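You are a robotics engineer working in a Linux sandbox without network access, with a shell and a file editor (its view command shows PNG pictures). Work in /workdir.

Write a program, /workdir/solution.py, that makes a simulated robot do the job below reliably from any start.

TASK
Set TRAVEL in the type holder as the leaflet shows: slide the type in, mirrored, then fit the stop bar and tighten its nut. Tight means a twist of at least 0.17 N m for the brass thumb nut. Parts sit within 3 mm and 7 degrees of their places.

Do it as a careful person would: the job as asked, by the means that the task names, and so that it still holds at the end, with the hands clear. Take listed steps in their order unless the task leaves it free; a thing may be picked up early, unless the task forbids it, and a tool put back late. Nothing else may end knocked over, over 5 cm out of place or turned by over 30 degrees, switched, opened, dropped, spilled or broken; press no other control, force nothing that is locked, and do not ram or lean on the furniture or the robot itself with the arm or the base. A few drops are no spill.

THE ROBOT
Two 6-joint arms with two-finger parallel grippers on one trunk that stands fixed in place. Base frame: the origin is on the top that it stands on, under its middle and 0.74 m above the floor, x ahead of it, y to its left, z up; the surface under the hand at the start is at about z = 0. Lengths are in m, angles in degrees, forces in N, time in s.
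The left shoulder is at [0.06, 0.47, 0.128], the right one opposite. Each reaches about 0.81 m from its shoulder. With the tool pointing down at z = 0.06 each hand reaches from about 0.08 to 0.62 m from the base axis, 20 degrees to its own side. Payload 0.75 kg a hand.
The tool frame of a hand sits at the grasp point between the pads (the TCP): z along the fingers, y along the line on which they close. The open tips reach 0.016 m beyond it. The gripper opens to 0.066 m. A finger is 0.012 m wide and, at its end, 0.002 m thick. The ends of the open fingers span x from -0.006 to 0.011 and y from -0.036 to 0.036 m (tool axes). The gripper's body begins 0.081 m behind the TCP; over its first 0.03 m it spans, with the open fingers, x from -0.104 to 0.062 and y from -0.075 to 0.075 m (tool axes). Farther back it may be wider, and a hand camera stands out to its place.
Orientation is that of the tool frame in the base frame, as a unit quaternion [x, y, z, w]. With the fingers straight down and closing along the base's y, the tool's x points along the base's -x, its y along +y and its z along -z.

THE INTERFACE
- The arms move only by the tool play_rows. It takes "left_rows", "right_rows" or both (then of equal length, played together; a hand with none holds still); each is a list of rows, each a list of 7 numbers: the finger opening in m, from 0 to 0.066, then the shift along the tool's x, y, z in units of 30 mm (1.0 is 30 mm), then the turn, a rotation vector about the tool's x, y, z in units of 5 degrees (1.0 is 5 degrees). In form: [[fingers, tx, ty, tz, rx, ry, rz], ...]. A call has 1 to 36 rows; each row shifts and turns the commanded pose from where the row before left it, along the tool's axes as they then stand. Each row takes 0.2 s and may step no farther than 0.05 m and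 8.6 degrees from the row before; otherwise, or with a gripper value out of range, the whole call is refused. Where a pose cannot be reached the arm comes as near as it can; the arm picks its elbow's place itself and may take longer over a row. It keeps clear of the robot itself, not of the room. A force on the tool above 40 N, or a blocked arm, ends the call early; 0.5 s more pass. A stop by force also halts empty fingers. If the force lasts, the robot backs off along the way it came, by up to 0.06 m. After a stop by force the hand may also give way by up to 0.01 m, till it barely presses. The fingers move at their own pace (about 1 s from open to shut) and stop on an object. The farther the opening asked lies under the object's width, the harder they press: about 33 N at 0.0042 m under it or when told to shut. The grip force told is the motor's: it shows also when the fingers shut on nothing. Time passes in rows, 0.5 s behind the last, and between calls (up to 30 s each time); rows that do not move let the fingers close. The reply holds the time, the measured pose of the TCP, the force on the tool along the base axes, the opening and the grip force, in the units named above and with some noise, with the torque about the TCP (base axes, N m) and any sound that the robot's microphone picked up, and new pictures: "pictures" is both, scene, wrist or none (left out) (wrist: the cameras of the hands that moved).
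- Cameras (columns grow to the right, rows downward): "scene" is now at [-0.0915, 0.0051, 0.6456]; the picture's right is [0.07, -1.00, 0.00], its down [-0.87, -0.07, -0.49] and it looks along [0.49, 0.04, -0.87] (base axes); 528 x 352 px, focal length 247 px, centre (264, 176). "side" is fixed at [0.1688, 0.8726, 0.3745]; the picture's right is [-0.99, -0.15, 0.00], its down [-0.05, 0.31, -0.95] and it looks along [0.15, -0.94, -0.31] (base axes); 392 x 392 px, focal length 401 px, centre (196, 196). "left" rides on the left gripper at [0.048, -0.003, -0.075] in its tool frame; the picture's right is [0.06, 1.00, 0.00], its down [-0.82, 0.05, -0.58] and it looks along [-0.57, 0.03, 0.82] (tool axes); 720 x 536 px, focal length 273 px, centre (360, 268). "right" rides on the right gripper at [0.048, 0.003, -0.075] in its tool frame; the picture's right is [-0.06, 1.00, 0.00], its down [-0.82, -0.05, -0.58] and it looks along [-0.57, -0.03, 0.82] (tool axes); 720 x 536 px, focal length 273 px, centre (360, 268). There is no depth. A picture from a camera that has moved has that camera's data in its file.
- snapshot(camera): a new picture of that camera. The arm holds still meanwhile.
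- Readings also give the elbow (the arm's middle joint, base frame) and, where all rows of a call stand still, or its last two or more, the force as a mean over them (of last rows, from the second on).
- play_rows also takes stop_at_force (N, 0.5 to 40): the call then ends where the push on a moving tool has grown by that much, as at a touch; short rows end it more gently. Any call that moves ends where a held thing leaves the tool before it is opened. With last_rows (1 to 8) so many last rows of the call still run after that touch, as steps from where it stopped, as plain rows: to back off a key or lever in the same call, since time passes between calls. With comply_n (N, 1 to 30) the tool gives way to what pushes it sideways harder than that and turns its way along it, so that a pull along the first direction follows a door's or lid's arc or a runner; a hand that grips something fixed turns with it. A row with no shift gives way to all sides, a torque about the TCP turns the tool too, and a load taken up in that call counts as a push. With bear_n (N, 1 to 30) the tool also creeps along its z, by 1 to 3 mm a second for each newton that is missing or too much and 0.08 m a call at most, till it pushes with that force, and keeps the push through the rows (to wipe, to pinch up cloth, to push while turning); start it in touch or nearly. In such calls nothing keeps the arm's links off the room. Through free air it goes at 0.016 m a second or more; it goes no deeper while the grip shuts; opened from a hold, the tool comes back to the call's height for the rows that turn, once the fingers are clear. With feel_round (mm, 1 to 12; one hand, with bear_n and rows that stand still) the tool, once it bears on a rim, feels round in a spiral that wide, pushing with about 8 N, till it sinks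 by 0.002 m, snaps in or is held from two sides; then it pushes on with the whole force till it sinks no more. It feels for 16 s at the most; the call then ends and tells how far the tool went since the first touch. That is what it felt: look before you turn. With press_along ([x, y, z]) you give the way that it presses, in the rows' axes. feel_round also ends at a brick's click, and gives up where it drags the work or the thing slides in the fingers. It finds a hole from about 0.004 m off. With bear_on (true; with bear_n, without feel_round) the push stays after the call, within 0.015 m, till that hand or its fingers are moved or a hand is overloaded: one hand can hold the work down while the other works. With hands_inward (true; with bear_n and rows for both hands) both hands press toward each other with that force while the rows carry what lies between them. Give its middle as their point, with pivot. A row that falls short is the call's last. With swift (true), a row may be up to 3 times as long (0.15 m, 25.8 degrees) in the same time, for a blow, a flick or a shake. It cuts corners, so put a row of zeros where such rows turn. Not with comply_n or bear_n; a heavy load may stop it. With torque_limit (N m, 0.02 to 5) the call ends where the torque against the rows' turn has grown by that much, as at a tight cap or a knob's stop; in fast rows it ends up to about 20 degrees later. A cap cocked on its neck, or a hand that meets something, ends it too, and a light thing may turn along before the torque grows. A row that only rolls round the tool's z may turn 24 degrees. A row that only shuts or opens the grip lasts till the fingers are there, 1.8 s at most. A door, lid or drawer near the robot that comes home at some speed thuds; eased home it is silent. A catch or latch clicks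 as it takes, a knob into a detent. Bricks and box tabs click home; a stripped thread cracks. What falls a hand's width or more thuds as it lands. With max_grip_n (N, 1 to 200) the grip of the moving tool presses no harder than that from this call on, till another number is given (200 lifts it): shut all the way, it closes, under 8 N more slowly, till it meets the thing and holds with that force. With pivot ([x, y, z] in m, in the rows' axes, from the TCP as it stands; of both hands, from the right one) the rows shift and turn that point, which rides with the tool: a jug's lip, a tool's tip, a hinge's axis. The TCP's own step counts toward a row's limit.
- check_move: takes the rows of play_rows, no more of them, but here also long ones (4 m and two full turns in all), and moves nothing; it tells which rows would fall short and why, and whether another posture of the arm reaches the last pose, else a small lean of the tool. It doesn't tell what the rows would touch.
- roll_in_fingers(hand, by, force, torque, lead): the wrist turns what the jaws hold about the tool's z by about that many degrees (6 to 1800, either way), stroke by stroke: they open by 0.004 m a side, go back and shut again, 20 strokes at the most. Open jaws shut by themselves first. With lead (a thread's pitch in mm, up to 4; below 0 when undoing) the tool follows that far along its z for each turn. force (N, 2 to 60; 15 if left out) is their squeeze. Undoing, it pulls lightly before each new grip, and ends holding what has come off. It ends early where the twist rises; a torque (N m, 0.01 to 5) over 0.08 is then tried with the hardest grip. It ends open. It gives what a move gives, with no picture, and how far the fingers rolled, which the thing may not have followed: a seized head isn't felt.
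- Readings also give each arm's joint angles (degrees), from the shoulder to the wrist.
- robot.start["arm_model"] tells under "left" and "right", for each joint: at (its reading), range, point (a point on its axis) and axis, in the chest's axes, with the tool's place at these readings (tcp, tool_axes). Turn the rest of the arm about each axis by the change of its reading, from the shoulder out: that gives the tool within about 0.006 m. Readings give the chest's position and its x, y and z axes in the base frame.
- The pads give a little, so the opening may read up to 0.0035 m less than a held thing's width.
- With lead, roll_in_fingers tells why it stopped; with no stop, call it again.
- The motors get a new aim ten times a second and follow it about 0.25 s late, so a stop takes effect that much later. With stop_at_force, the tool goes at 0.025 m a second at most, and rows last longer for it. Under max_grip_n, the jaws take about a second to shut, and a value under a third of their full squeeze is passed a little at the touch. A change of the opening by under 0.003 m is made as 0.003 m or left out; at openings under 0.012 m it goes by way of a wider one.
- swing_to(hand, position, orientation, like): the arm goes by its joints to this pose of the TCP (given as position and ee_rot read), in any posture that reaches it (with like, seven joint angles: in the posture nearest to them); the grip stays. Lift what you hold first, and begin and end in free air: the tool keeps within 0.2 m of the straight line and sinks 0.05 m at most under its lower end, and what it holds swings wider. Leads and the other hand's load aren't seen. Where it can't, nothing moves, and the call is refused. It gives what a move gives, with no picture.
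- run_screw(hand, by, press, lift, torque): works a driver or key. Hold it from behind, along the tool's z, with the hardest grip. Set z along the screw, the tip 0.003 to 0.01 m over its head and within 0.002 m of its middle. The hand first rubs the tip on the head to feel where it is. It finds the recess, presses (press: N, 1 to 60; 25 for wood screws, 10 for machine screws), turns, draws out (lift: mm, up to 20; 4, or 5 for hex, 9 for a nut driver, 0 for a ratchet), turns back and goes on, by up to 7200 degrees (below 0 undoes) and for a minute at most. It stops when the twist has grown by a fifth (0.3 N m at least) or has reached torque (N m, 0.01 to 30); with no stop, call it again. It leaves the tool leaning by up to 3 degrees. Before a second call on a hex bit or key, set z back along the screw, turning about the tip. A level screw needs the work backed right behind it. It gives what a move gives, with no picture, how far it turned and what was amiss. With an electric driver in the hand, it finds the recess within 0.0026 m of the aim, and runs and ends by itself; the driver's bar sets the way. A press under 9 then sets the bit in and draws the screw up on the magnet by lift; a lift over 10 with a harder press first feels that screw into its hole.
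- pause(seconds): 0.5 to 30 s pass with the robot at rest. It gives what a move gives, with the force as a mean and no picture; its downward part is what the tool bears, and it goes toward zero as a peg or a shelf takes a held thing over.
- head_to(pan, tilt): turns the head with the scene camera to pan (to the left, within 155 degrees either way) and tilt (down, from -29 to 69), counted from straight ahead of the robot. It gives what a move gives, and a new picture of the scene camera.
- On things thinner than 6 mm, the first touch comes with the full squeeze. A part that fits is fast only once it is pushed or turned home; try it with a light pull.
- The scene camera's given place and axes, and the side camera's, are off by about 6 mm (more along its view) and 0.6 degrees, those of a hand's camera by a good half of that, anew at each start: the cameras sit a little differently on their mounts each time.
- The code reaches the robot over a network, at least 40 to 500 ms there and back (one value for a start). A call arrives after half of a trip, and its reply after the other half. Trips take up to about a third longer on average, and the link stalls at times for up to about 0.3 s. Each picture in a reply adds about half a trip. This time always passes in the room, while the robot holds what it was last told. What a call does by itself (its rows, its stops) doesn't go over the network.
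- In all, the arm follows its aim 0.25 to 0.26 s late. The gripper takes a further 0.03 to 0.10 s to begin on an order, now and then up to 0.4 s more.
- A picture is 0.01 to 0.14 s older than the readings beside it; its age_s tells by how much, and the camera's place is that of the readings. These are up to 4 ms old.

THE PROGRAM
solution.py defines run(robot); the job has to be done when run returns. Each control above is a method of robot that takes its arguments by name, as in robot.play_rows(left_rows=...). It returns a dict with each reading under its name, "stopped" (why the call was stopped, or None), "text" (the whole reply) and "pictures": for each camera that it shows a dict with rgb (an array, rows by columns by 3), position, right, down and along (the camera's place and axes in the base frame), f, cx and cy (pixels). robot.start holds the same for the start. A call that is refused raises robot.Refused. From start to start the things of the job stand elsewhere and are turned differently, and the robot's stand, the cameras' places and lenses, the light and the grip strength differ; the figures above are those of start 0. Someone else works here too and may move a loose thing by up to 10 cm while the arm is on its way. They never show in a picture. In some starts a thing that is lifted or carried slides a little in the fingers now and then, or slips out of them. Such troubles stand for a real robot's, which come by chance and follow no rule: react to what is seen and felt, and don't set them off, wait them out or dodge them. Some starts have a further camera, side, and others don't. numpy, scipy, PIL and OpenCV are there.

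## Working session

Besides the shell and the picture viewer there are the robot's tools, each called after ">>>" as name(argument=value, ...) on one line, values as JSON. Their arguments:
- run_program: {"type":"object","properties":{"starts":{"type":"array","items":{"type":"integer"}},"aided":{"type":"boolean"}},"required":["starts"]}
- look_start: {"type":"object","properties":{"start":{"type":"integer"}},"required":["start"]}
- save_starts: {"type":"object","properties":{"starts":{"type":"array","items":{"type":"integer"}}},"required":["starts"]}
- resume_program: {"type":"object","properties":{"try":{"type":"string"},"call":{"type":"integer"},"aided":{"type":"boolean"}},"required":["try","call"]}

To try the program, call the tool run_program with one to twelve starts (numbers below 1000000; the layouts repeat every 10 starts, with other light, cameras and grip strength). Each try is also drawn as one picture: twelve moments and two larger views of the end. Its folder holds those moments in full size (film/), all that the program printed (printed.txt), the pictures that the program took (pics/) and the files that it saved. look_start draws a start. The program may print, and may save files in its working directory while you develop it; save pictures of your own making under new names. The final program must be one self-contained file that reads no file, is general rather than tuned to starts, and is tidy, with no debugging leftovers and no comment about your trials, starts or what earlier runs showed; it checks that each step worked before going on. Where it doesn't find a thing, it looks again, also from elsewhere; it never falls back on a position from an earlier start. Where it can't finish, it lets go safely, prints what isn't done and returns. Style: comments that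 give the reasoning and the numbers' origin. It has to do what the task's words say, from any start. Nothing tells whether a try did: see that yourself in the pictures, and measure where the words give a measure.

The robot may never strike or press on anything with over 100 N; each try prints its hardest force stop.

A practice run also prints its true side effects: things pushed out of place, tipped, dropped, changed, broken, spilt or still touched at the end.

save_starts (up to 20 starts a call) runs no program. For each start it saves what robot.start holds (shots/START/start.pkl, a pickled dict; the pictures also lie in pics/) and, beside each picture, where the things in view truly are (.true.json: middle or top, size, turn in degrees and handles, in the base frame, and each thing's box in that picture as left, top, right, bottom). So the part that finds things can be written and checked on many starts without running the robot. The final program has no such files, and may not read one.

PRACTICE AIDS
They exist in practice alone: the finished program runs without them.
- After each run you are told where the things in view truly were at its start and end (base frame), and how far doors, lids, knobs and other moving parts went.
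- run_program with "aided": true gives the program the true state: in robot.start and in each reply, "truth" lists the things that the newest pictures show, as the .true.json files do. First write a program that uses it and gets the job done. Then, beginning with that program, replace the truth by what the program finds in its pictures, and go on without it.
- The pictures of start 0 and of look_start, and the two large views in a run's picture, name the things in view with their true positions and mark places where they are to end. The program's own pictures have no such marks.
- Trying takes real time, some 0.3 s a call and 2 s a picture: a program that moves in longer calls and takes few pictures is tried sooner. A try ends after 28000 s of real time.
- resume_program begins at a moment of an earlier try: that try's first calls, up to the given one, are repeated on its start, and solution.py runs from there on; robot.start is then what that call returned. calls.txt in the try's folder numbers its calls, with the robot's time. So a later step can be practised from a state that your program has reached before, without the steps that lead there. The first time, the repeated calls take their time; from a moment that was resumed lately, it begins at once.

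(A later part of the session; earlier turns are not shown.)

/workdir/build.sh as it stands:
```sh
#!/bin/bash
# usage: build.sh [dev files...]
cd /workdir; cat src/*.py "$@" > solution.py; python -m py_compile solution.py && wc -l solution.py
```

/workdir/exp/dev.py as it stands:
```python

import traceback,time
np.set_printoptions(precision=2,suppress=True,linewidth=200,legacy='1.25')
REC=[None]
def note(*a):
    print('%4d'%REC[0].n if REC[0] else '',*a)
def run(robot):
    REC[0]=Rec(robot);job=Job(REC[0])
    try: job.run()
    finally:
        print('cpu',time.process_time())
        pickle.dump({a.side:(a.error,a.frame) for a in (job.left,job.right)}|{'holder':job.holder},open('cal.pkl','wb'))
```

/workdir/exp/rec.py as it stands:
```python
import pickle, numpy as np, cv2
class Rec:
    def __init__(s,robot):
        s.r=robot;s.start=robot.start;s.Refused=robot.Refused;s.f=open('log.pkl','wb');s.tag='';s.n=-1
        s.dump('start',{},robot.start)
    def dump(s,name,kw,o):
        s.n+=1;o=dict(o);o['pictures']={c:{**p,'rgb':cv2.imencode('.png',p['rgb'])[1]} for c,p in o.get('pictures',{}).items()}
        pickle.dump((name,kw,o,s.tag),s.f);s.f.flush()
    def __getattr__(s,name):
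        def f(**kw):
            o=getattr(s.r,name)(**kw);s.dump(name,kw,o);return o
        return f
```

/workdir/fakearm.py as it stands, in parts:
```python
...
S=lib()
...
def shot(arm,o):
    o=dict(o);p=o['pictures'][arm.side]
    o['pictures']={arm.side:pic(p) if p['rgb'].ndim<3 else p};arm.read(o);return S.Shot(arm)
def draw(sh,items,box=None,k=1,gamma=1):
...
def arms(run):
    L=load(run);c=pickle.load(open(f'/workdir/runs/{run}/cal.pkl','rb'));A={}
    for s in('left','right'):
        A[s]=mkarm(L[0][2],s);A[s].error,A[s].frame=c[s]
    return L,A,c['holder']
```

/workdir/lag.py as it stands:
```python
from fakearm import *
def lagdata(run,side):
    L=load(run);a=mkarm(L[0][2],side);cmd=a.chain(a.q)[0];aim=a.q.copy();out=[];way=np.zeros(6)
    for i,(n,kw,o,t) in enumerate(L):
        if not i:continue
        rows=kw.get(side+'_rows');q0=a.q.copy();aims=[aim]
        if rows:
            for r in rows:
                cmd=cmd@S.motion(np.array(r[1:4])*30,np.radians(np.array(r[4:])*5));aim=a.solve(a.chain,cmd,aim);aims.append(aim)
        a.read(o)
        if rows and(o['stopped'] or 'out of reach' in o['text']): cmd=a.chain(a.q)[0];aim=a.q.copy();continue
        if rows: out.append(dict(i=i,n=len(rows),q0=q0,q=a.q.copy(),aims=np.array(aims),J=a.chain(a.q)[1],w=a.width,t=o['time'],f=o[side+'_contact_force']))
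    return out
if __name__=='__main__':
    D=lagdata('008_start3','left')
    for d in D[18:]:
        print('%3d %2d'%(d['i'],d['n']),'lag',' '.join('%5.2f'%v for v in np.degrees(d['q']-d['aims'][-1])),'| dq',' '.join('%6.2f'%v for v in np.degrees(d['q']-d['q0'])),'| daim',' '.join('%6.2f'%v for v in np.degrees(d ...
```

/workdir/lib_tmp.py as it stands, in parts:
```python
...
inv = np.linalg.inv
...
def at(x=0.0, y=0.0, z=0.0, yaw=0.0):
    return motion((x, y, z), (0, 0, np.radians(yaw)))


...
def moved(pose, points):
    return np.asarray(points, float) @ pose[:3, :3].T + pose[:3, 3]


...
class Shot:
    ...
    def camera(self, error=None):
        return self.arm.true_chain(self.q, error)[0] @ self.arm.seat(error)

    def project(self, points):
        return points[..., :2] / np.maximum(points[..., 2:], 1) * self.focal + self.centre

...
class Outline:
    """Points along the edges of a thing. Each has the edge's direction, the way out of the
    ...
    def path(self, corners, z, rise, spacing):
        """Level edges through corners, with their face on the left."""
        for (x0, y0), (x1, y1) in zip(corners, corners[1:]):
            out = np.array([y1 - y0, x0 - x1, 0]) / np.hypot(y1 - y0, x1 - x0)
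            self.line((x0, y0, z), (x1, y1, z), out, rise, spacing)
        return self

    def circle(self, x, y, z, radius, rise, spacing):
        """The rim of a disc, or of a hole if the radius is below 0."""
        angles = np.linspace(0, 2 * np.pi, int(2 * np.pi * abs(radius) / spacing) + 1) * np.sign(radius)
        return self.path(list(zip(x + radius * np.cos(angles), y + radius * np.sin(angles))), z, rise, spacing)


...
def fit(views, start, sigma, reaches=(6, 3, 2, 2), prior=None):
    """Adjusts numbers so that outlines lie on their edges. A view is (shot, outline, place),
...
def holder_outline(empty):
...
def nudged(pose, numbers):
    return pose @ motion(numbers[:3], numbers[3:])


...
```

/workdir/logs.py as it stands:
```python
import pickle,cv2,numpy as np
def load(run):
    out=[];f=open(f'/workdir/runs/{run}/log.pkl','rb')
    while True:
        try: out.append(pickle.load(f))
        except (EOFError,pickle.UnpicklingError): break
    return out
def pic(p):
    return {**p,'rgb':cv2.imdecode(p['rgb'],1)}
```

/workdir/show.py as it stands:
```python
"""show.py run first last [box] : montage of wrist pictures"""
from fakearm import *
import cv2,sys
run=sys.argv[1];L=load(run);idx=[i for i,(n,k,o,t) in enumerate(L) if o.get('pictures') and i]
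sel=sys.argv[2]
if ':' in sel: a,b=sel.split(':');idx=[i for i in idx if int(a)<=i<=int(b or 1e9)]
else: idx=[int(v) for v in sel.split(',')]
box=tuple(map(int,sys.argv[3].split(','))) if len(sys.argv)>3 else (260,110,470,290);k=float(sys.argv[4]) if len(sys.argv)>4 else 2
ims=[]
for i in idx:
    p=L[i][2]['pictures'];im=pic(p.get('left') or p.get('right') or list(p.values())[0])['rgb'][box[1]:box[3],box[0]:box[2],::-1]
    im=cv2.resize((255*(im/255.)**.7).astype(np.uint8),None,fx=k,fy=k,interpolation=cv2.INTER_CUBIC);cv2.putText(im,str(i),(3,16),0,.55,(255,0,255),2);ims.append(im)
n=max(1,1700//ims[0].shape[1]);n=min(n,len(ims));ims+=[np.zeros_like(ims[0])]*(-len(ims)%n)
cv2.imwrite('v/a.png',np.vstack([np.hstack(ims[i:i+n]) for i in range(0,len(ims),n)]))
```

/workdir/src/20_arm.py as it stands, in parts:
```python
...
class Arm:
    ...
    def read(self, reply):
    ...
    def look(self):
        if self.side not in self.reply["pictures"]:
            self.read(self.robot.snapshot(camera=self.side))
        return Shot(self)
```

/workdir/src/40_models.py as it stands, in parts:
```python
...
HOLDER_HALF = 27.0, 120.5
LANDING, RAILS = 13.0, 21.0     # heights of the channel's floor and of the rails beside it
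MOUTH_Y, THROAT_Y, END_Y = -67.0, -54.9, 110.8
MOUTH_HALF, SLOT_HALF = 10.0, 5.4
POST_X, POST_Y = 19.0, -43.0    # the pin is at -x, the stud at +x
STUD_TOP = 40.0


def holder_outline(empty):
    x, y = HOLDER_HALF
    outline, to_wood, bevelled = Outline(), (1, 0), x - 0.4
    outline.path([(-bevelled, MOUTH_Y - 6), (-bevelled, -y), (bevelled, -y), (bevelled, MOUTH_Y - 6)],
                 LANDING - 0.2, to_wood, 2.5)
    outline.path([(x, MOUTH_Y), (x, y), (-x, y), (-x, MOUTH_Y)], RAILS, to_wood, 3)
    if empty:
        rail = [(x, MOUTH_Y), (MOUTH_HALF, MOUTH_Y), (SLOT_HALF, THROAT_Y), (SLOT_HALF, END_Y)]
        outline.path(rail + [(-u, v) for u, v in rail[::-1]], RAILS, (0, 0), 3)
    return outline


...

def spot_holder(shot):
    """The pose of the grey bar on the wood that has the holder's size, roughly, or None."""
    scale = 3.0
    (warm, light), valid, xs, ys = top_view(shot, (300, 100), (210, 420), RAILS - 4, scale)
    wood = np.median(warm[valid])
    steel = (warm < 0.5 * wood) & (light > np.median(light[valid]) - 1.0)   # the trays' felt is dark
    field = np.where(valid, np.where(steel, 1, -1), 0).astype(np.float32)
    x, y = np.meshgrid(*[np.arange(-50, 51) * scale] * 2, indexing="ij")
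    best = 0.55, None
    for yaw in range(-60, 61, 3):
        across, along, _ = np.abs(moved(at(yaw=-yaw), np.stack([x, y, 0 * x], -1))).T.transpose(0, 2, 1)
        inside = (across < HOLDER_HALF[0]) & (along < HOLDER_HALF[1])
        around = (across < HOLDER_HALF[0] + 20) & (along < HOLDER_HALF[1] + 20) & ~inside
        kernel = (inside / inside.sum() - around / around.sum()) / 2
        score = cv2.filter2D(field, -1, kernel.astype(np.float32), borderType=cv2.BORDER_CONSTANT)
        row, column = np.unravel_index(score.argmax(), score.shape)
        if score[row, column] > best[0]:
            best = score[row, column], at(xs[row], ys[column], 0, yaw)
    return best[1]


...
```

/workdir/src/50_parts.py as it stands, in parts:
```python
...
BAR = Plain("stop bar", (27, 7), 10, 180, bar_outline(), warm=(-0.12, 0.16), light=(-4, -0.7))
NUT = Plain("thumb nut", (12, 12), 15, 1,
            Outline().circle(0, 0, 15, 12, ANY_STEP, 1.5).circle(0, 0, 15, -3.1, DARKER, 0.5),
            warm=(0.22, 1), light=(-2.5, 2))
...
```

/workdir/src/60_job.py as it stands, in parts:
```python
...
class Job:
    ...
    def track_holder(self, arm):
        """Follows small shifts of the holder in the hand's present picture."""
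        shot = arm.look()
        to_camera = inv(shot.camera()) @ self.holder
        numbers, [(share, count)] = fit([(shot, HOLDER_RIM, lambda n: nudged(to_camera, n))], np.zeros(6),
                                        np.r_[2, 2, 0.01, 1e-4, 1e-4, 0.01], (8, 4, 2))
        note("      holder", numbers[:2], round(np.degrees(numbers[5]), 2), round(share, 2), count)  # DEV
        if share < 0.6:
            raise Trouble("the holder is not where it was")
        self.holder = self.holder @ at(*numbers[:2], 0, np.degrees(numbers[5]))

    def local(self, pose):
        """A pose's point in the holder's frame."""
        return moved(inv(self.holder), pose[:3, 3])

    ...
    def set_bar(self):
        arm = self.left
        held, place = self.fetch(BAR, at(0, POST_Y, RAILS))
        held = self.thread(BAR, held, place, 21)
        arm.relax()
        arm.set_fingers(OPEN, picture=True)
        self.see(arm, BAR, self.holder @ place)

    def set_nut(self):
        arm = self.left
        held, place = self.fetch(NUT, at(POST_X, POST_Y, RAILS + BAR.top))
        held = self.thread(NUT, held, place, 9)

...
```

>>> run_program(starts=[3,4], aided=true)

```text
start 3: the program crashed; ended at 580 s after 308 calls; force stops 0; side effects: type stop is still touched; picture: runs/010_start3/film.png
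truly, at the start (base frame, m): brass diamond ornament middle [0.315, 0.461, 0.014], turned -107.0 degrees; brass l letter middle [0.233, 0.008, 0.014], turned -91.0 degrees; brass e letter middle [0.3, 0.413, 0.014], turned -107.0 degrees; brass v letter middle [0.252, 0.48, 0.014], turned -107.0 degrees; brass a letter middle [0.177, 0.009, 0.014], turned -91.0 degrees; brass r letter middle [0.364, 0.393, 0.014], turned -107.0 degrees; brass t letter middle [0.378, 0.441, 0.014], turned -107.0 degrees; brass diamond ornament middle [0.289, 0.007, 0.014], turned -91.0 degrees; blank type spacer middle [0.176, -0.041, 0.014], turned -91.0 degrees; black stop bar middle [0.351, -0.019, 0.009], turned -1.0 degrees; brass thumb nut middle [0.292, -0.043, 0.012], turned 179.0 degrees; terrazzo candle base middle [0.33, -0.445, 0.064], turned -90.0 degrees; candle holder leaflet middle [0.605, -0.445, 0.133], turned -90.0 degrees; green saucer bead middle [0.446, -0.625, 0.016], turned -90.0 degrees; teal drum bead middle [0.374, -0.265, 0.02], turned -90.0 degrees; beeswax candle middle [0.374, -0.697, 0.051], turned -90.0 degrees
truly, at the end (base frame, m): brass diamond ornament middle [0.33, 0.287, 0.024], turned -90.0 degrees; brass l letter middle [0.329, 0.272, 0.024], turned -90.0 degrees; brass e letter middle [0.329, 0.257, 0.024], turned -90.0 degrees; brass v letter middle [0.33, 0.239, 0.024], turned -90.0 degrees; brass a letter middle [0.33, 0.22, 0.024], turned -90.0 degrees; brass r letter middle [0.33, 0.201, 0.024], turned -90.0 degrees; brass t letter middle [0.33, 0.183, 0.024], turned -90.0 degrees; brass diamond ornament middle [0.33, 0.168, 0.024], turned -90.0 degrees; blank type spacer middle [0.33, 0.155, 0.024], turned -90.0 degrees; black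 stop bar middle [0.33, 0.137, 0.044], turned 91.0 degrees; brass thumb nut middle [0.292, -0.043, 0.012], turned 179.0 degrees; steel type holder middle [0.33, 0.183, 0.02], turned -90.0 degrees; blue type tray middle [0.262, -0.018, 0.004], turned -91.0 degrees; wooden ball bead middle [0.302, -0.265, 0.023], turned -90.0 degrees; pink saucer bead middle [0.23, -0.265, 0.016], turned -90.0 degrees; brass p letter middle [0.232, -0.042, 0.014], turned -91.0 degrees
[ 0.35 -0.28] 0.03 0.98 94
 280       track spacer [-0.46 -0.18  1.08] [-0.01  0.    0.35] 0.84
 287    push [ 0.56 -0.06  0.42] [2.7, -3.4, -1.3]
 287       holder [0.04 1.44] -0.08 0.9 114
 287       track spacer [-0.86 -0.98  1.36] [-0.01  0.01  0.23] 1.0
 288    push [0.7  0.44 0.24] [1.7, -5.6, -1.1]
 288       holder [-0.11 -0.35] 0.04 0.91 114
 288       track spacer [-0.81  0.    1.47] [-0.01  0.03 -0.14] 0.97
 294    look left stop bar [-0.62 -2.38  1.2 ] 0.2 1.0
 295       track stop bar [-0.   -0.15 -0.28] [-0.07  0.01  0.12] 1.0
 297       settle 1 [ 0.06  0.15 -0.3 ] [ 0.15 -0.26  0.16]
 298    width -0.3999999999999986 23.2
 299       holder [-0.74 -1.72] 0.04 0.85 147
 299       track stop bar [0.01 0.84 0.35] [-0.5  -0.2   0.08] 0.92
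 300       holder [ 0.16 -0.51] -0.04 0.87 150
 300       track stop bar [-0.06  0.17  0.29] [ 0.31  0.82 -0.49] 0.89
 302       settle 2 [-0.21 -0.16  0.3 ] [-0.05 -0.02  0.04]
 302    thread 21.0 [-0.21 -0.16  0.3 ] [-2.8, 2.7, -0.4]
 303       settle 1 [0.4  0.01 0.39] [-0.13 -0.11 -0.05]
 303    thread 19.5 [0.4  0.01 0.39] [-1.0, 0.7, 0.1]
 304       settle 0 [-0.17  0.78 -0.62] [ 0.18  0.07 -0.06]
 304    thread 18.0 [-0.17  0.78 -0.62] [1.1, -2.3, 4.4]
 305       settle 0 [-0.5   1.09 -1.32] [0.26 0.16 0.01]
 305    thread 16.5 [-0.5   1.09 -1.32] [0.3, -1.7, 8.9]
 306       settle 0 [-0.5   1.09 -2.72] [0.26 0.16 0.01]
 306    thread 15.0 [-0.5   1.09 -2.72] [-0.5, 0.3, 7.9]
 307       settle 0 [-0.33  1.1  -3.82] [0.34 0.24 0.  ]
 307    thread 13.5 [-0.33  1.1  -3.82] [-1.4, 0.2, 10.6]
cpu 31.220110072
Traceback (most recent call last):
  File "solution.py", line 1045, in run
    try: job.run()
         ~~~~~~~^^
  File "solution.py", line 1021, in run
    self.set_bar()
    ~~~~~~~~~~~~^^
  File "solution.py", line 977, in set_bar
    held = self.thread(BAR, held, place, 21)
  File "solution.py", line 971, in thread
    arm.look()  # DEV
    ~~~~~~~~^^
  File "solution.py", line 281, in look
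    self.read(self.robot.snapshot(camera=self.side))
    ~~~~~~~~~^^^^^^^^^^^^^^^^^^^^^^^^^^^^^^^^^^^^^^^
  File "solution.py", line 190, in read
    turn = Rotation.from_quat(reply[self.side + "_ee_rot"]).as_rotvec()
                              ~~~~~^^^^^^^^^^^^^^^^^^^^^^^
KeyError: 'left_ee_rot'

start 4: the program crashed; ended at 123 s after 29 calls; force stops 0; side effects: none; picture: runs/010_start4/film.png
truly, at the start (base frame, m): brass diamond ornament middle [0.321, 0.386, 0.014], turned -84.0 degrees; brass l letter middle [0.301, -0.08, 0.014], turned -88.0 degrees; brass e letter middle [0.327, 0.336, 0.014], turned -84.0 degrees; brass v letter middle [0.256, 0.379, 0.014], turned -84.0 degrees; brass a letter middle [0.245, -0.082, 0.014], turned -88.0 degrees; brass r letter middle [0.392, 0.343, 0.014], turned -84.0 degrees; brass t letter middle [0.387, 0.393, 0.014], turned -84.0 degrees; brass diamond ornament middle [0.357, -0.078, 0.014], turned -88.0 degrees; blank type spacer middle [0.247, -0.132, 0.014], turned -88.0 degrees; black stop bar middle [0.42, -0.101, 0.009], turned 2.0 degrees; brass thumb nut middle [0.363, -0.128, 0.012], turned -178.0 degrees; blue type tray middle [0.331, -0.104, 0.004], turned -88.0 degrees; brass p letter middle [0.303, -0.13, 0.014], turned -88.0 degrees; steel type holder middle [0.33, 0.132, 0.02], turned -90.0 degrees; brass k letter middle [0.261, 0.33, 0.014], turned -84.0 degrees; wooden ball bead middle [0.374, -0.243, 0.023], turned -90.0 degrees
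truly, at the end (base frame, m): brass diamond ornament middle [0.353, 0.368, 0.014], turned -72.0 degrees; brass l letter middle [0.301, -0.08, 0.014], turned -88.0 degrees; brass e letter middle [0.327, 0.336, 0.014], turned -84.0 degrees; brass v letter middle [0.256, 0.379, 0.014], turned -84.0 degrees; brass a letter middle [0.245, -0.082, 0.014], turned -88.0 degrees; brass r letter middle [0.392, 0.343, 0.014], turned -84.0 degrees; brass t letter middle [0.387, 0.393, 0.014], turned -84.0 degrees; brass diamond ornament middle [0.357, -0.078, 0.014], turned -88.0 degrees; blank type spacer middle [0.247, -0.132, 0.014], turned -88.0 degrees; black stop bar middle [0.42, -0.101, 0.009], turned 2.0 degrees; brass thumb nut middle [0.363, -0.128, 0.012], turned -178.0 degrees; green type tray middle [0.343, 0.363, 0.004], turned -84.0 degrees; brass k letter middle [0.261, 0.33, 0.014], turned -84.0 degrees; pink saucer bead middle [0.23, -0.243, 0.016], turned -90.0 degrees; pink saucer bead middle [0.23, -0.315, 0.016], turned -90.0 degrees; teal drum bead middle [0.302, -0.243, 0.02], turned -90.0 degrees
  11 cal left [339.12 139.95] 1.1621312992939983 [0.96 0.91 0.83 0.83 0.81 0.85 0.96 0.98 0.85 0.97]
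  19 cal right [341.67 128.35] -0.8166428543465047 [1.   1.   0.99 0.91 1.   1.   1.  ]
  21 found V [260.02 385.95   4.09] 7 0.97
  22 found T [390.37 401.31   4.07] 7 0.99
  22 found ornament [325.48 393.19   4.2 ] 9 0.98
  24 found E [331.63 344.01   4.52] 7 0.98
  24 found R [396.67 352.     3.48] 7 1.0
  26 found spacer [ 261.08 -125.06    3.75] 3 1.0
  26 found L [313.56 -72.65   4.63] 3 1.0
  26 found A [258.2  -75.59   3.99] 4 0.98
  27 found thumb nut [ 377.35 -119.16    8.75] 0 1.0
  27 found ornament [370.75 -69.4    4.01] 3 1.0
  27 found stop bar [434.06 -90.47   4.14] 93 0.99
  27 == ornament
cpu 18.866060101
Traceback (most recent call last):
  File "solution.py", line 1045, in run
    try: job.run()
         ~~~~~~~^^
  File "solution.py", line 1017, in run
    self.set_type(part, y - part.half[1])
    ~~~~~~~~~~~~~^^^^^^^^^^^^^^^^^^^^^^^^
  File "solution.py", line 989, in set_type
    held, place = self.fetch(part, at(0, STAGE_Y, LANDING))
                  ~~~~~~~~~~^^^^^^^^^^^^^^^^^^^^^^^^^^^^^^^
  File "solution.py", line 942, in fetch
    arm, held, goal = self.pick(part, pose, place)
                      ~~~~~~~~~^^^^^^^^^^^^^^^^^^^
  File "solution.py", line 900, in pick
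    raise Trouble("the %s is not where it was" % part.name)
<run_path>.Trouble: the ornament is not where it was
```

```bash
cd /workdir && grep -v "slide\|settle" runs/010_start3/printed.txt | tail -62 | head -40| cut -c1-110; grep slide runs/010_start3/printed.txt | sed 's/.*\[//;s/\]//' | python -c "
import sys,numpy as np;a=np.loadtxt(sys.stdin);print(a.std(0),np.abs(a).max(0))"; python show.py 010_start3 290,291,292,293,299,300 160,60,560,400 1.4; cp v/a.png v/b.png; python show.py 010_start4 29 0,0,720,536 1.6
```

```text
 245    released [-0.1   0.06 -0.36] -0.3999999999999986
 251       holder [ 0.61 -0.64] -0.06 0.96 100
 251       track ornament [-0.04  0.1   0.25] [ 0.   -0.    0.28] 1.0
 258    push [-0.81  0.42  0.27] [2.3, -4.0, -1.4]
 258       holder [-0.12  0.7 ] -0.03 0.92 109
 258       track ornament [ 0.17 -0.92  0.5 ] [ 0.   -0.    0.19] 1.0
 259    push [-0.95 -0.28  0.34] [3.2, -4.6, -0.7]
 259       holder [0.02 0.12] 0.15 0.92 110
 259       track ornament [0.27 0.22 0.51] [-0.   -0.   -0.02] 1.0
 260 == spacer
 261    look left spacer [-2.94  0.84 -3.2 ] 0.3 1.0
 262       track spacer [ 0.27 -0.   -0.54] [-0.    0.05  0.43] 1.0
 265    width -1.0999999999999996 23.2
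 266       holder [-0.32 -0.49] -0.08 0.95 140
 266       track spacer [-0.25 -0.08 -0.49] [-0.04  2.11 -0.03] 0.93
 273    down [-0.17  0.42 -1.2 ]
 275    released [-0.81  1.38 -1.09] 0.5
 280       holder [ 0.35 -0.28] 0.03 0.98 94
 280       track spacer [-0.46 -0.18  1.08] [-0.01  0.    0.35] 0.84
 287    push [ 0.56 -0.06  0.42] [2.7, -3.4, -1.3]
 287       holder [0.04 1.44] -0.08 0.9 114
 287       track spacer [-0.86 -0.98  1.36] [-0.01  0.01  0.23] 1.0
 288    push [0.7  0.44 0.24] [1.7, -5.6, -1.1]
 288       holder [-0.11 -0.35] 0.04 0.91 114
 288       track spacer [-0.81  0.    1.47] [-0.01  0.03 -0.14] 0.97
 294    look left stop bar [-0.62 -2.38  1.2 ] 0.2 1.0
 295       track stop bar [-0.   -0.15 -0.28] [-0.07  0.01  0.12] 1.0
 298    width -0.3999999999999986 23.2
 299       holder [-0.74 -1.72] 0.04 0.85 147
 299       track stop bar [0.01 0.84 0.35] [-0.5  -0.2   0.08] 0.92
 300       holder [ 0.16 -0.51] -0.04 0.87 150
 300       track stop bar [-0.06  0.17  0.29] [ 0.31  0.82 -0.49] 0.89
 302    thread 21.0 [-0.21 -0.16  0.3 ] [-2.8, 2.7, -0.4]
 303    thread 19.5 [0.4  0.01 0.39] [-1.0, 0.7, 0.1]
 304    thread 18.0 [-0.17  0.78 -0.62] [1.1, -2.3, 4.4]
 305    thread 16.5 [-0.5   1.09 -1.32] [0.3, -1.7, 8.9]
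 306    thread 15.0 [-0.5   1.09 -2.72] [-0.5, 0.3, 7.9]
 307    thread 13.5 [-0.33  1.1  -3.82] [-1.4, 0.2, 10.6]
cpu 31.220110072
Traceback (most recent call last):
[0.64146518 0.6256241  0.5375745 ] [1.98 1.78 1.47]
```

View /workdir/v/b.png

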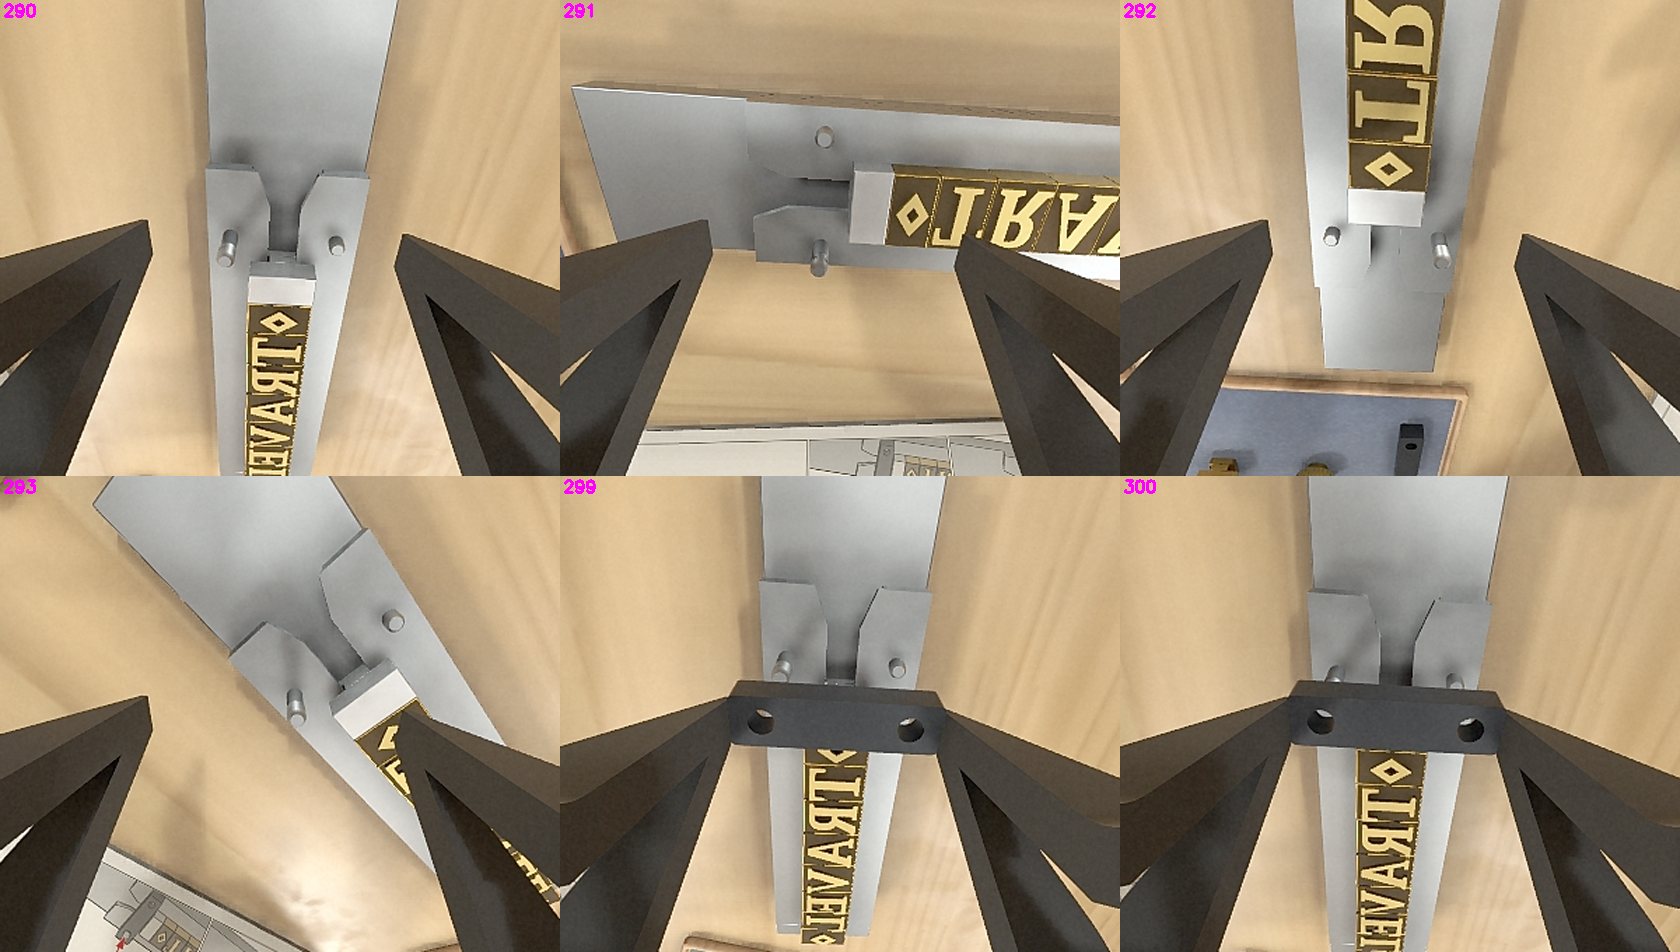

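View /workdir/v/a.png

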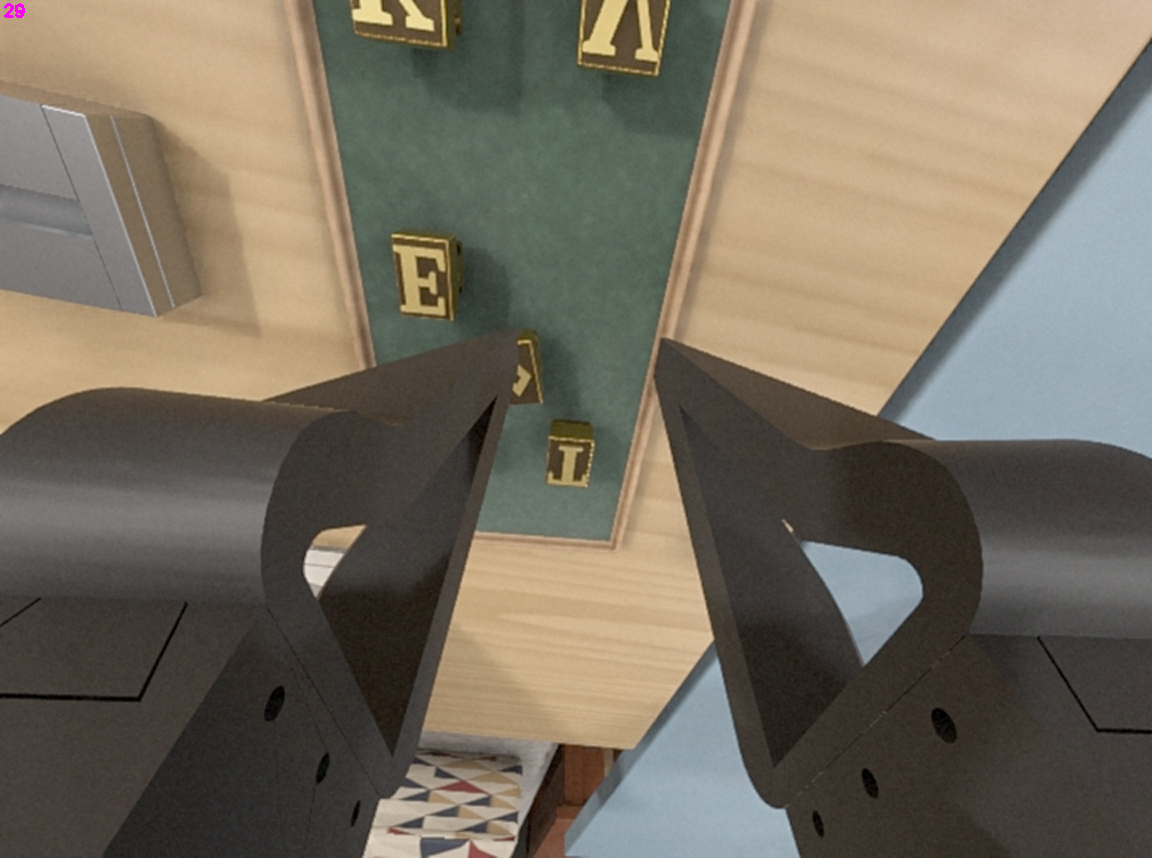

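```bash
cd /workdir && cat > t16.py <<'E'
from fakearm import *
import cv2
L,A,H=arms('010_start3');a=A['left']
x,y=S.HOLDER_HALF
O=S.holder_outline(False)
for s in(1,-1):
    O.path([(s*u,v) for u,v in [(x,S.MOUTH_Y),(S.MOUTH_HALF,S.MOUTH_Y),(S.SLOT_HALF,S.THROAT_Y),(S.SLOT_HALF,-42)]][::s],S.RAILS,(0,0),1.5)
P=S.Outline().circle(-19,-43,28,2.2,(0,0),.7).circle(19,-43,40,2.2,(0,0),.7).circle(-19,-43,21,3,(0,0),1.5).circle(19,-43,21,3,(0,0),1.5)
ims=[]
for i in(290,291,292,293,299):
    sh=shot(a,L[i][2]);T=S.inv(sh.camera())@H
    n,q=S.fit([(sh,O,lambda n:S.nudged(T,n))],np.zeros(6),np.r_[3,3,.3,.002,.002,.01],(6,3,2,2));print(i,n[:3],np.degrees(n[3:]),q)
    T=S.nudged(T,n);col=[]
    for c in((-19,-43,25),(19,-43,31)):
        u=sh.project(S.moved(T,[c]))[0]
        col.append(draw(sh,[(P.points,T),(O.points,T)],(u[0]-21,u[1]-26,u[0]+21,u[1]+26),8,1)[:410,:330])
    ims.append(np.vstack(col))
cv2.imwrite('v/a.png',np.hstack(ims))
E
python t16.py
```

```text
290 [-0.04  1.5  -0.16] [-0.08  0.    0.  ] [(np.float64(0.9691119691119691), 251)]
291 [0.11 1.42 0.12] [-0.03  0.01  0.01] [(np.float64(0.8254716981132075), 175)]
292 [ 0.14  1.52 -0.01] [0.03 0.02 0.  ] [(np.float64(0.8306878306878307), 157)]
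293 [0.43 1.54 0.07] [-0.02 -0.01 -0.04] [(np.float64(0.9823529411764705), 167)]
299 [-0.17  1.7  -0.13] [-0.05  0.01  0.05] [(np.float64(0.896551724137931), 208)]
```

View /workdir/v/a.png

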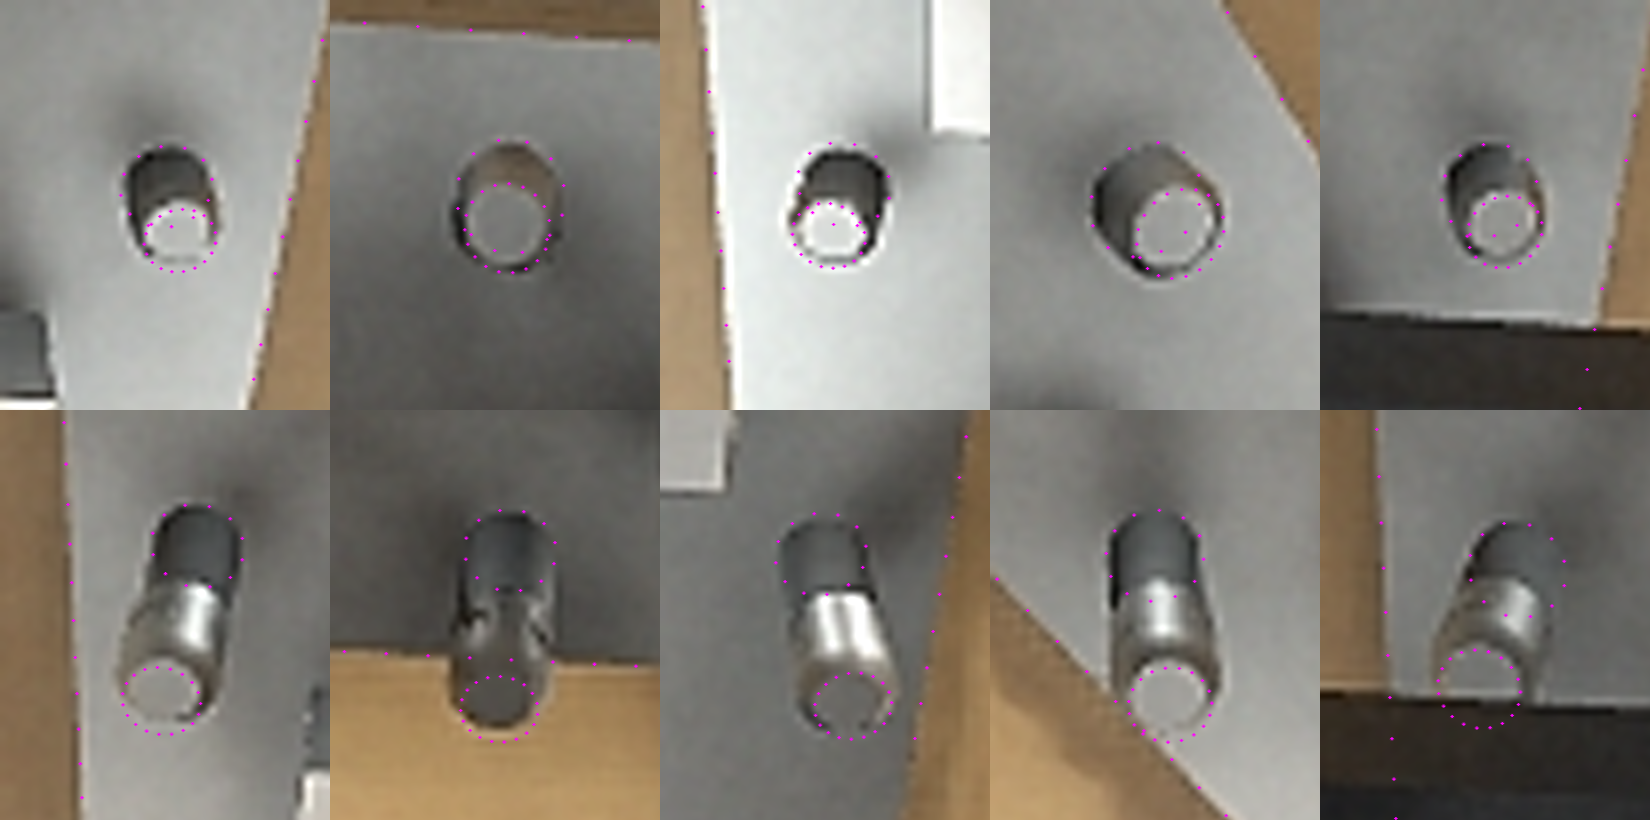

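```bash
cd /workdir && sed -n '1,3p;288,296p' runs/010_start3/calls.txt | cut -c1-200; python - <<'E'
s=open('src/40_models.py').read()
a=s.index("def holder_outline(");b=s.index("def spot_holder")
s=s[:a]+'''def holder_outline(free_to):
    """The rim, and the channel's edges from the mouth up to the y where type may hide them."""
    x, y = HOLDER_HALF
    outline, to_wood, bevelled = Outline(), (1, 0), x - 0.4
    outline.path([(-bevelled, MOUTH_Y - 6), (-bevelled, -y), (bevelled, -y), (bevelled, MOUTH_Y - 6)],
                 LANDING - 0.2, to_wood, 2.5)
    outline.path([(x, MOUTH_Y), (x, y), (-x, y), (-x, MOUTH_Y)], RAILS, to_wood, 3)
    for side in (1, -1):
        mouth = [(x, MOUTH_Y), (MOUTH_HALF, MOUTH_Y), (SLOT_HALF, THROAT_Y)]
        outline.path([(side * u, v) for u, v in mouth], RAILS, (0, 0), 1.5)
        outline.path([(side * SLOT_HALF, THROAT_Y), (side * SLOT_HALF, free_to)], RAILS, (0, 0), 3)
    return outline.path([(SLOT_HALF, END_Y), (-SLOT_HALF, END_Y)], RAILS, (0, 0), 3)


HOLDER, FILLED_HOLDER = holder_outline(END_Y), holder_outline(POST_Y)


'''+s[b:]
s=s.replace("STUD_TOP = 40.0","STUD_TOP = 39.0")
open('src/40_models.py','w').write(s)
s=open('src/60_job.py').read()
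s=s.replace("HOLDER_RIM","FILLED_HOLDER")
open('src/60_job.py','w').write(s)
s=open('src/20_arm.py').read()
s=s.replace('''            self.read(self.robot.snapshot(camera=self.side))
''','''            self.reply["pictures"] = self.robot.snapshot(camera=self.side)["pictures"]
''')
open('src/20_arm.py','w').write(s)
E
cat > mkresume.py <<'E'
"""mkresume.py run call : writes exp/state.py with the job's state after that call"""
from lag import *
import base64
run,call=sys.argv[1],int(sys.argv[2])
L,A,H=arms(run);st={'start':{k:v for k,v in L[0][2].items() if k not in('pictures','truth')},'holder':H}
for s in A:
    D=[d for d in lagdata(run,s) if d['i']<=call];st[s]=(A[s].error,A[s].frame,D[-1]['aims'][-1])
    st[s+'_opening']=[1000*kw[s+'_rows'][-1][0] for n,kw,o,t in L[1:call+1] if kw.get(s+'_rows')][-1]
st['now']={k:v for k,v in L[call][2].items() if k not in('pictures','truth')}|{'pictures':{}}
open('exp/state.py','w').write('\nimport base64,pickle\nSTATE=pickle.loads(base64.b64decode(%r))\n'%base64.b64encode(pickle.dumps(st)).decode()+'''
def resumed(robot):
    robot.start={**STATE['start'],**STATE['now']}
    REC[0]=Rec(robot);job=Job(REC[0]);job.holder=STATE['holder']
    for a in(job.left,job.right):
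        a.error,a.frame,a.aim=STATE[a.side];a.opening=STATE[a.side+'_opening']
    pickle.dump({a.side:(a.error,a.frame) for a in (job.left,job.right)}|{'holder':job.holder},open('cal.pkl','wb'))
    return job
''')
E
python mkresume.py 010_start3 293
cat > exp/r1.py <<'E'
def run(robot):
    job=resumed(robot)
    job.known=[(BAR,at(340.66,-25,4,88)),(NUT,at(280.4,-50.4,4,0))]
    job.track_holder(job.left)
    job.set_bar()
    job.set_nut()
    a=job.left
    for k in range(3):
        o=job.robot.roll_in_fingers(hand='left',by=720,force=15,torque=0.25,lead=1);a.read(o);print(o['text']);print(job.local(a.pose));a.look()
E
./build.sh exp/rec.py exp/dev.py exp/state.py exp/r1.py
```

```text
1 3.5 s play_rows
2 6.1 s play_rows
3 8.5 s play_rows
288 530.6 s play_rows
289 531.7 s play_rows
290 537.4 s play_rows
291 542.8 s play_rows
292 548.1 s play_rows
293 555.4 s play_rows
294 558.7 s play_rows
295 561.1 s play_rows
296 562.8 s play_rows
1059 solution.pyTraceback (most recent call last):
  File "/workdir/mkresume.py", line 7, in <module>
    D=[d for d in lagdata(run,s) if d['i']<=call];st[s]=(A[s].error,A[s].frame,D[-1]['aims'][-1])
                  ~~~~~~~^^^^^^^
  File "/workdir/lag.py", line 10, in lagdata
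    a.read(o)
    ~~~~~~^^^
  File "/workdir/lib_tmp.py", line 190, in read
    turn = Rotation.from_quat(reply[self.side + "_ee_rot"]).as_rotvec()
                              ~~~~~^^^^^^^^^^^^^^^^^^^^^^^
KeyError: 'left_ee_rot'
cat: exp/state.py: No such file or directory
```

>>> resume_program(try="010_start3", call=293, aided=true)

```text
start 3: the program crashed; ended at 555 s after 0 calls; force stops 0; side effects: none; picture: runs/011_start3/film.png
truly, at the start (base frame, m): brass diamond ornament middle [0.315, 0.461, 0.014], turned -107.0 degrees; brass l letter middle [0.233, 0.008, 0.014], turned -91.0 degrees; brass e letter middle [0.3, 0.413, 0.014], turned -107.0 degrees; brass v letter middle [0.252, 0.48, 0.014], turned -107.0 degrees; brass a letter middle [0.177, 0.009, 0.014], turned -91.0 degrees; brass r letter middle [0.364, 0.393, 0.014], turned -107.0 degrees; brass t letter middle [0.378, 0.441, 0.014], turned -107.0 degrees; brass diamond ornament middle [0.289, 0.007, 0.014], turned -91.0 degrees; blank type spacer middle [0.176, -0.041, 0.014], turned -91.0 degrees; black stop bar middle [0.351, -0.019, 0.009], turned -1.0 degrees; brass thumb nut middle [0.292, -0.043, 0.012], turned 179.0 degrees; terrazzo candle base middle [0.33, -0.445, 0.064], turned -90.0 degrees; candle holder leaflet middle [0.605, -0.445, 0.133], turned -90.0 degrees; green saucer bead middle [0.446, -0.625, 0.016], turned -90.0 degrees; teal drum bead middle [0.374, -0.265, 0.02], turned -90.0 degrees; beeswax candle middle [0.374, -0.697, 0.051], turned -90.0 degrees
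truly, at the end (base frame, m): brass diamond ornament middle [0.33, 0.287, 0.024], turned -90.0 degrees; brass l letter middle [0.329, 0.272, 0.024], turned -90.0 degrees; brass e letter middle [0.329, 0.257, 0.024], turned -90.0 degrees; brass v letter middle [0.33, 0.239, 0.024], turned -90.0 degrees; brass a letter middle [0.33, 0.22, 0.024], turned -90.0 degrees; brass r letter middle [0.33, 0.201, 0.024], turned -90.0 degrees; brass t letter middle [0.33, 0.183, 0.024], turned -90.0 degrees; brass diamond ornament middle [0.33, 0.168, 0.024], turned -90.0 degrees; blank type spacer middle [0.33, 0.155, 0.024], turned -90.0 degrees; black stop bar middle [0.351, -0.019, 0.009], turned -1.0 degrees; brass thumb nut middle [0.292, -0.043, 0.012], turned 179.0 degrees; steel type holder middle [0.33, 0.183, 0.02], turned -90.0 degrees; blue type tray middle [0.262, -0.018, 0.004], turned -91.0 degrees; wooden ball bead middle [0.302, -0.265, 0.023], turned -90.0 degrees; pink saucer bead middle [0.23, -0.265, 0.016], turned -90.0 degrees; teal drum bead middle [0.302, -0.193, 0.02], turned -90.0 degrees
Traceback (most recent call last):
  File "solution.py", line 1052, in run
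    job=resumed(robot)
        ^^^^^^^
NameError: name 'resumed' is not defined
```

```bash
cd /workdir && sed -i "s/        if not i:continue/        if not i or 'time' not in o or n=='snapshot':continue/" lag.py && python mkresume.py 010_start3 293 && ./build.sh exp/rec.py exp/dev.py exp/state.py exp/r1.py
```

```text
1070 solution.py
```

>>> resume_program(try="010_start3", call=293, aided=true)

```text
start 3: the program crashed; ended at 602 s after 36 calls; force stops 0; side effects: type stop is still touched; picture: runs/012_start3/film.png
truly, at the start (base frame, m): brass diamond ornament middle [0.315, 0.461, 0.014], turned -107.0 degrees; brass l letter middle [0.233, 0.008, 0.014], turned -91.0 degrees; brass e letter middle [0.3, 0.413, 0.014], turned -107.0 degrees; brass v letter middle [0.252, 0.48, 0.014], turned -107.0 degrees; brass a letter middle [0.177, 0.009, 0.014], turned -91.0 degrees; brass r letter middle [0.364, 0.393, 0.014], turned -107.0 degrees; brass t letter middle [0.378, 0.441, 0.014], turned -107.0 degrees; brass diamond ornament middle [0.289, 0.007, 0.014], turned -91.0 degrees; blank type spacer middle [0.176, -0.041, 0.014], turned -91.0 degrees; black stop bar middle [0.351, -0.019, 0.009], turned -1.0 degrees; brass thumb nut middle [0.292, -0.043, 0.012], turned 179.0 degrees; terrazzo candle base middle [0.33, -0.445, 0.064], turned -90.0 degrees; candle holder leaflet middle [0.605, -0.445, 0.133], turned -90.0 degrees; green saucer bead middle [0.446, -0.625, 0.016], turned -90.0 degrees; teal drum bead middle [0.374, -0.265, 0.02], turned -90.0 degrees; beeswax candle middle [0.374, -0.697, 0.051], turned -90.0 degrees
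truly, at the end (base frame, m): brass a letter middle [0.33, 0.22, 0.024], turned -90.0 degrees; brass r letter middle [0.33, 0.201, 0.024], turned -90.0 degrees; brass t letter middle [0.33, 0.183, 0.024], turned -90.0 degrees; brass diamond ornament middle [0.33, 0.168, 0.024], turned -90.0 degrees; blank type spacer middle [0.33, 0.155, 0.024], turned -90.0 degrees; black stop bar middle [0.285, -0.047, 0.059], turned 1.0 degrees; brass thumb nut middle [0.292, -0.043, 0.012], turned 179.0 degrees; brass p letter middle [0.232, -0.042, 0.014], turned -91.0 degrees; blue type tray middle [0.262, -0.018, 0.004], turned -91.0 degrees; teal drum bead middle [0.302, -0.193, 0.02], turned -90.0 degrees; pink saucer bead middle [0.23, -0.193, 0.016], turned -90.0 degrees; wooden ball bead middle [0.374, -0.193, 0.023], turned -90.0 degrees; bead board middle [0.338, -0.229, 0.007], turned -90.0 degrees; wooden ball bead middle [0.302, -0.265, 0.023], turned -90.0 degrees; pink saucer bead middle [0.23, -0.265, 0.016], turned -90.0 degrees; yellow faceted bead middle [0.446, -0.193, 0.019], turned -90.0 degrees
 settle 0 [ 0.34 -0.55  0.14] [ 0.05 -0.06 -0.07]
  19    thread 17.0 [ 0.34 -0.55  0.14] [0.1, 0.9, 0.3]
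  20       settle 0 [ 0.18 -0.93  1.04] [-0.27 -0.23 -0.08]
  20    thread 15.5 [ 0.18 -0.93  1.04] [-2.3, 2.7, -1.5]
  21       settle 0 [-0.16 -0.49 -0.52] [-0.36  0.01  0.16]
  21    thread 14.0 [-0.16 -0.49 -0.52] [2.9, -1.9, -1.3]
  22       settle 0 [-0.61 -0.65 -0.28] [ 0.04 -0.05 -0.18]
  22    thread 12.5 [-0.61 -0.65 -0.28] [-0.8, 0.6, 1.5]
  23       settle 0 [-0.43 -0.49  0.46] [-0.29  0.1   0.14]
  23    thread 11.0 [-0.43 -0.49  0.46] [0.4, 1.9, 0.5]
  24       settle 0 [-0.53 -0.16 -0.66] [-0.21  0.02 -0.1 ]
  24    thread 9.5 [-0.53 -0.16 -0.66] [1.1, -0.6, 0.8]
  25       settle 0 [ 0.14 -0.5   0.99] [ 0.03 -0.04  0.03]
  25    thread 8.0 [ 0.14 -0.5   0.99] [-0.2, 0.6, -0.2]
  26       settle 0 [ 0.08 -0.56  0.1 ] [-0.21 -0.13  0.03]
  26    thread 6.5 [ 0.08 -0.56  0.1 ] [-2.1, 3.5, 0.0]
  27       settle 0 [-0.45 -0.66  0.81] [-0.06  0.21  0.09]
  27    thread 5.0 [-0.45 -0.66  0.81] [0.2, 0.5, 0.6]
  28       settle 0 [-0.19 -0.85  0.38] [-0.13 -0.03  0.01]
  28    thread 3.5 [-0.19 -0.85  0.38] [-1.9, 2.3, 0.5]
  29       settle 0 [ 0.13 -0.68 -0.13] [-0.21 -0.11  0.01]
  29    thread 2.0 [ 0.13 -0.68 -0.13] [-0.4, 1.8, 0.0]
  30       settle 0 [-0.27 -0.64 -0.45] [-0.13 -0.19  0.  ]
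  30    thread 0.5 [-0.27 -0.64 -0.45] [-1.3, 1.3, 3.8]
  31       settle 0 [-0.27 -0.54 -1.85] [-0.13 -0.19  0.  ]
  31    thread -1.0 [-0.27 -0.54 -1.85] [-0.5, 2.5, 7.5]
  32       settle 0 [-0.71 -0.33 -2.72] [0.1  0.23 0.07]
  32    thread -2.5 [-0.71 -0.33 -2.72] [-1.6, 2.7, 12.9]
  35       track stop bar [-0.72 -0.73  0.27] [-0.05 -0.05  0.18] 0.81
Traceback (most recent call last):
  File "solution.py", line 1067, in run
    job.set_nut()
    ~~~~~~~~~~~^^
  File "solution.py", line 986, in set_nut
    held, place = self.fetch(NUT, at(POST_X, POST_Y, RAILS + BAR.top))
                  ~~~~~~~~~~^^^^^^^^^^^^^^^^^^^^^^^^^^^^^^^^^^^^^^^^^^
  File "solution.py", line 944, in fetch
    arm, held, goal = self.pick(part, pose, place)
                      ~~~~~~~~~^^^^^^^^^^^^^^^^^^^
  File "solution.py", line 902, in pick
    raise Trouble("the %s is not where it was" % part.name)
<run_path>.Trouble: the thumb nut is not where it was
```

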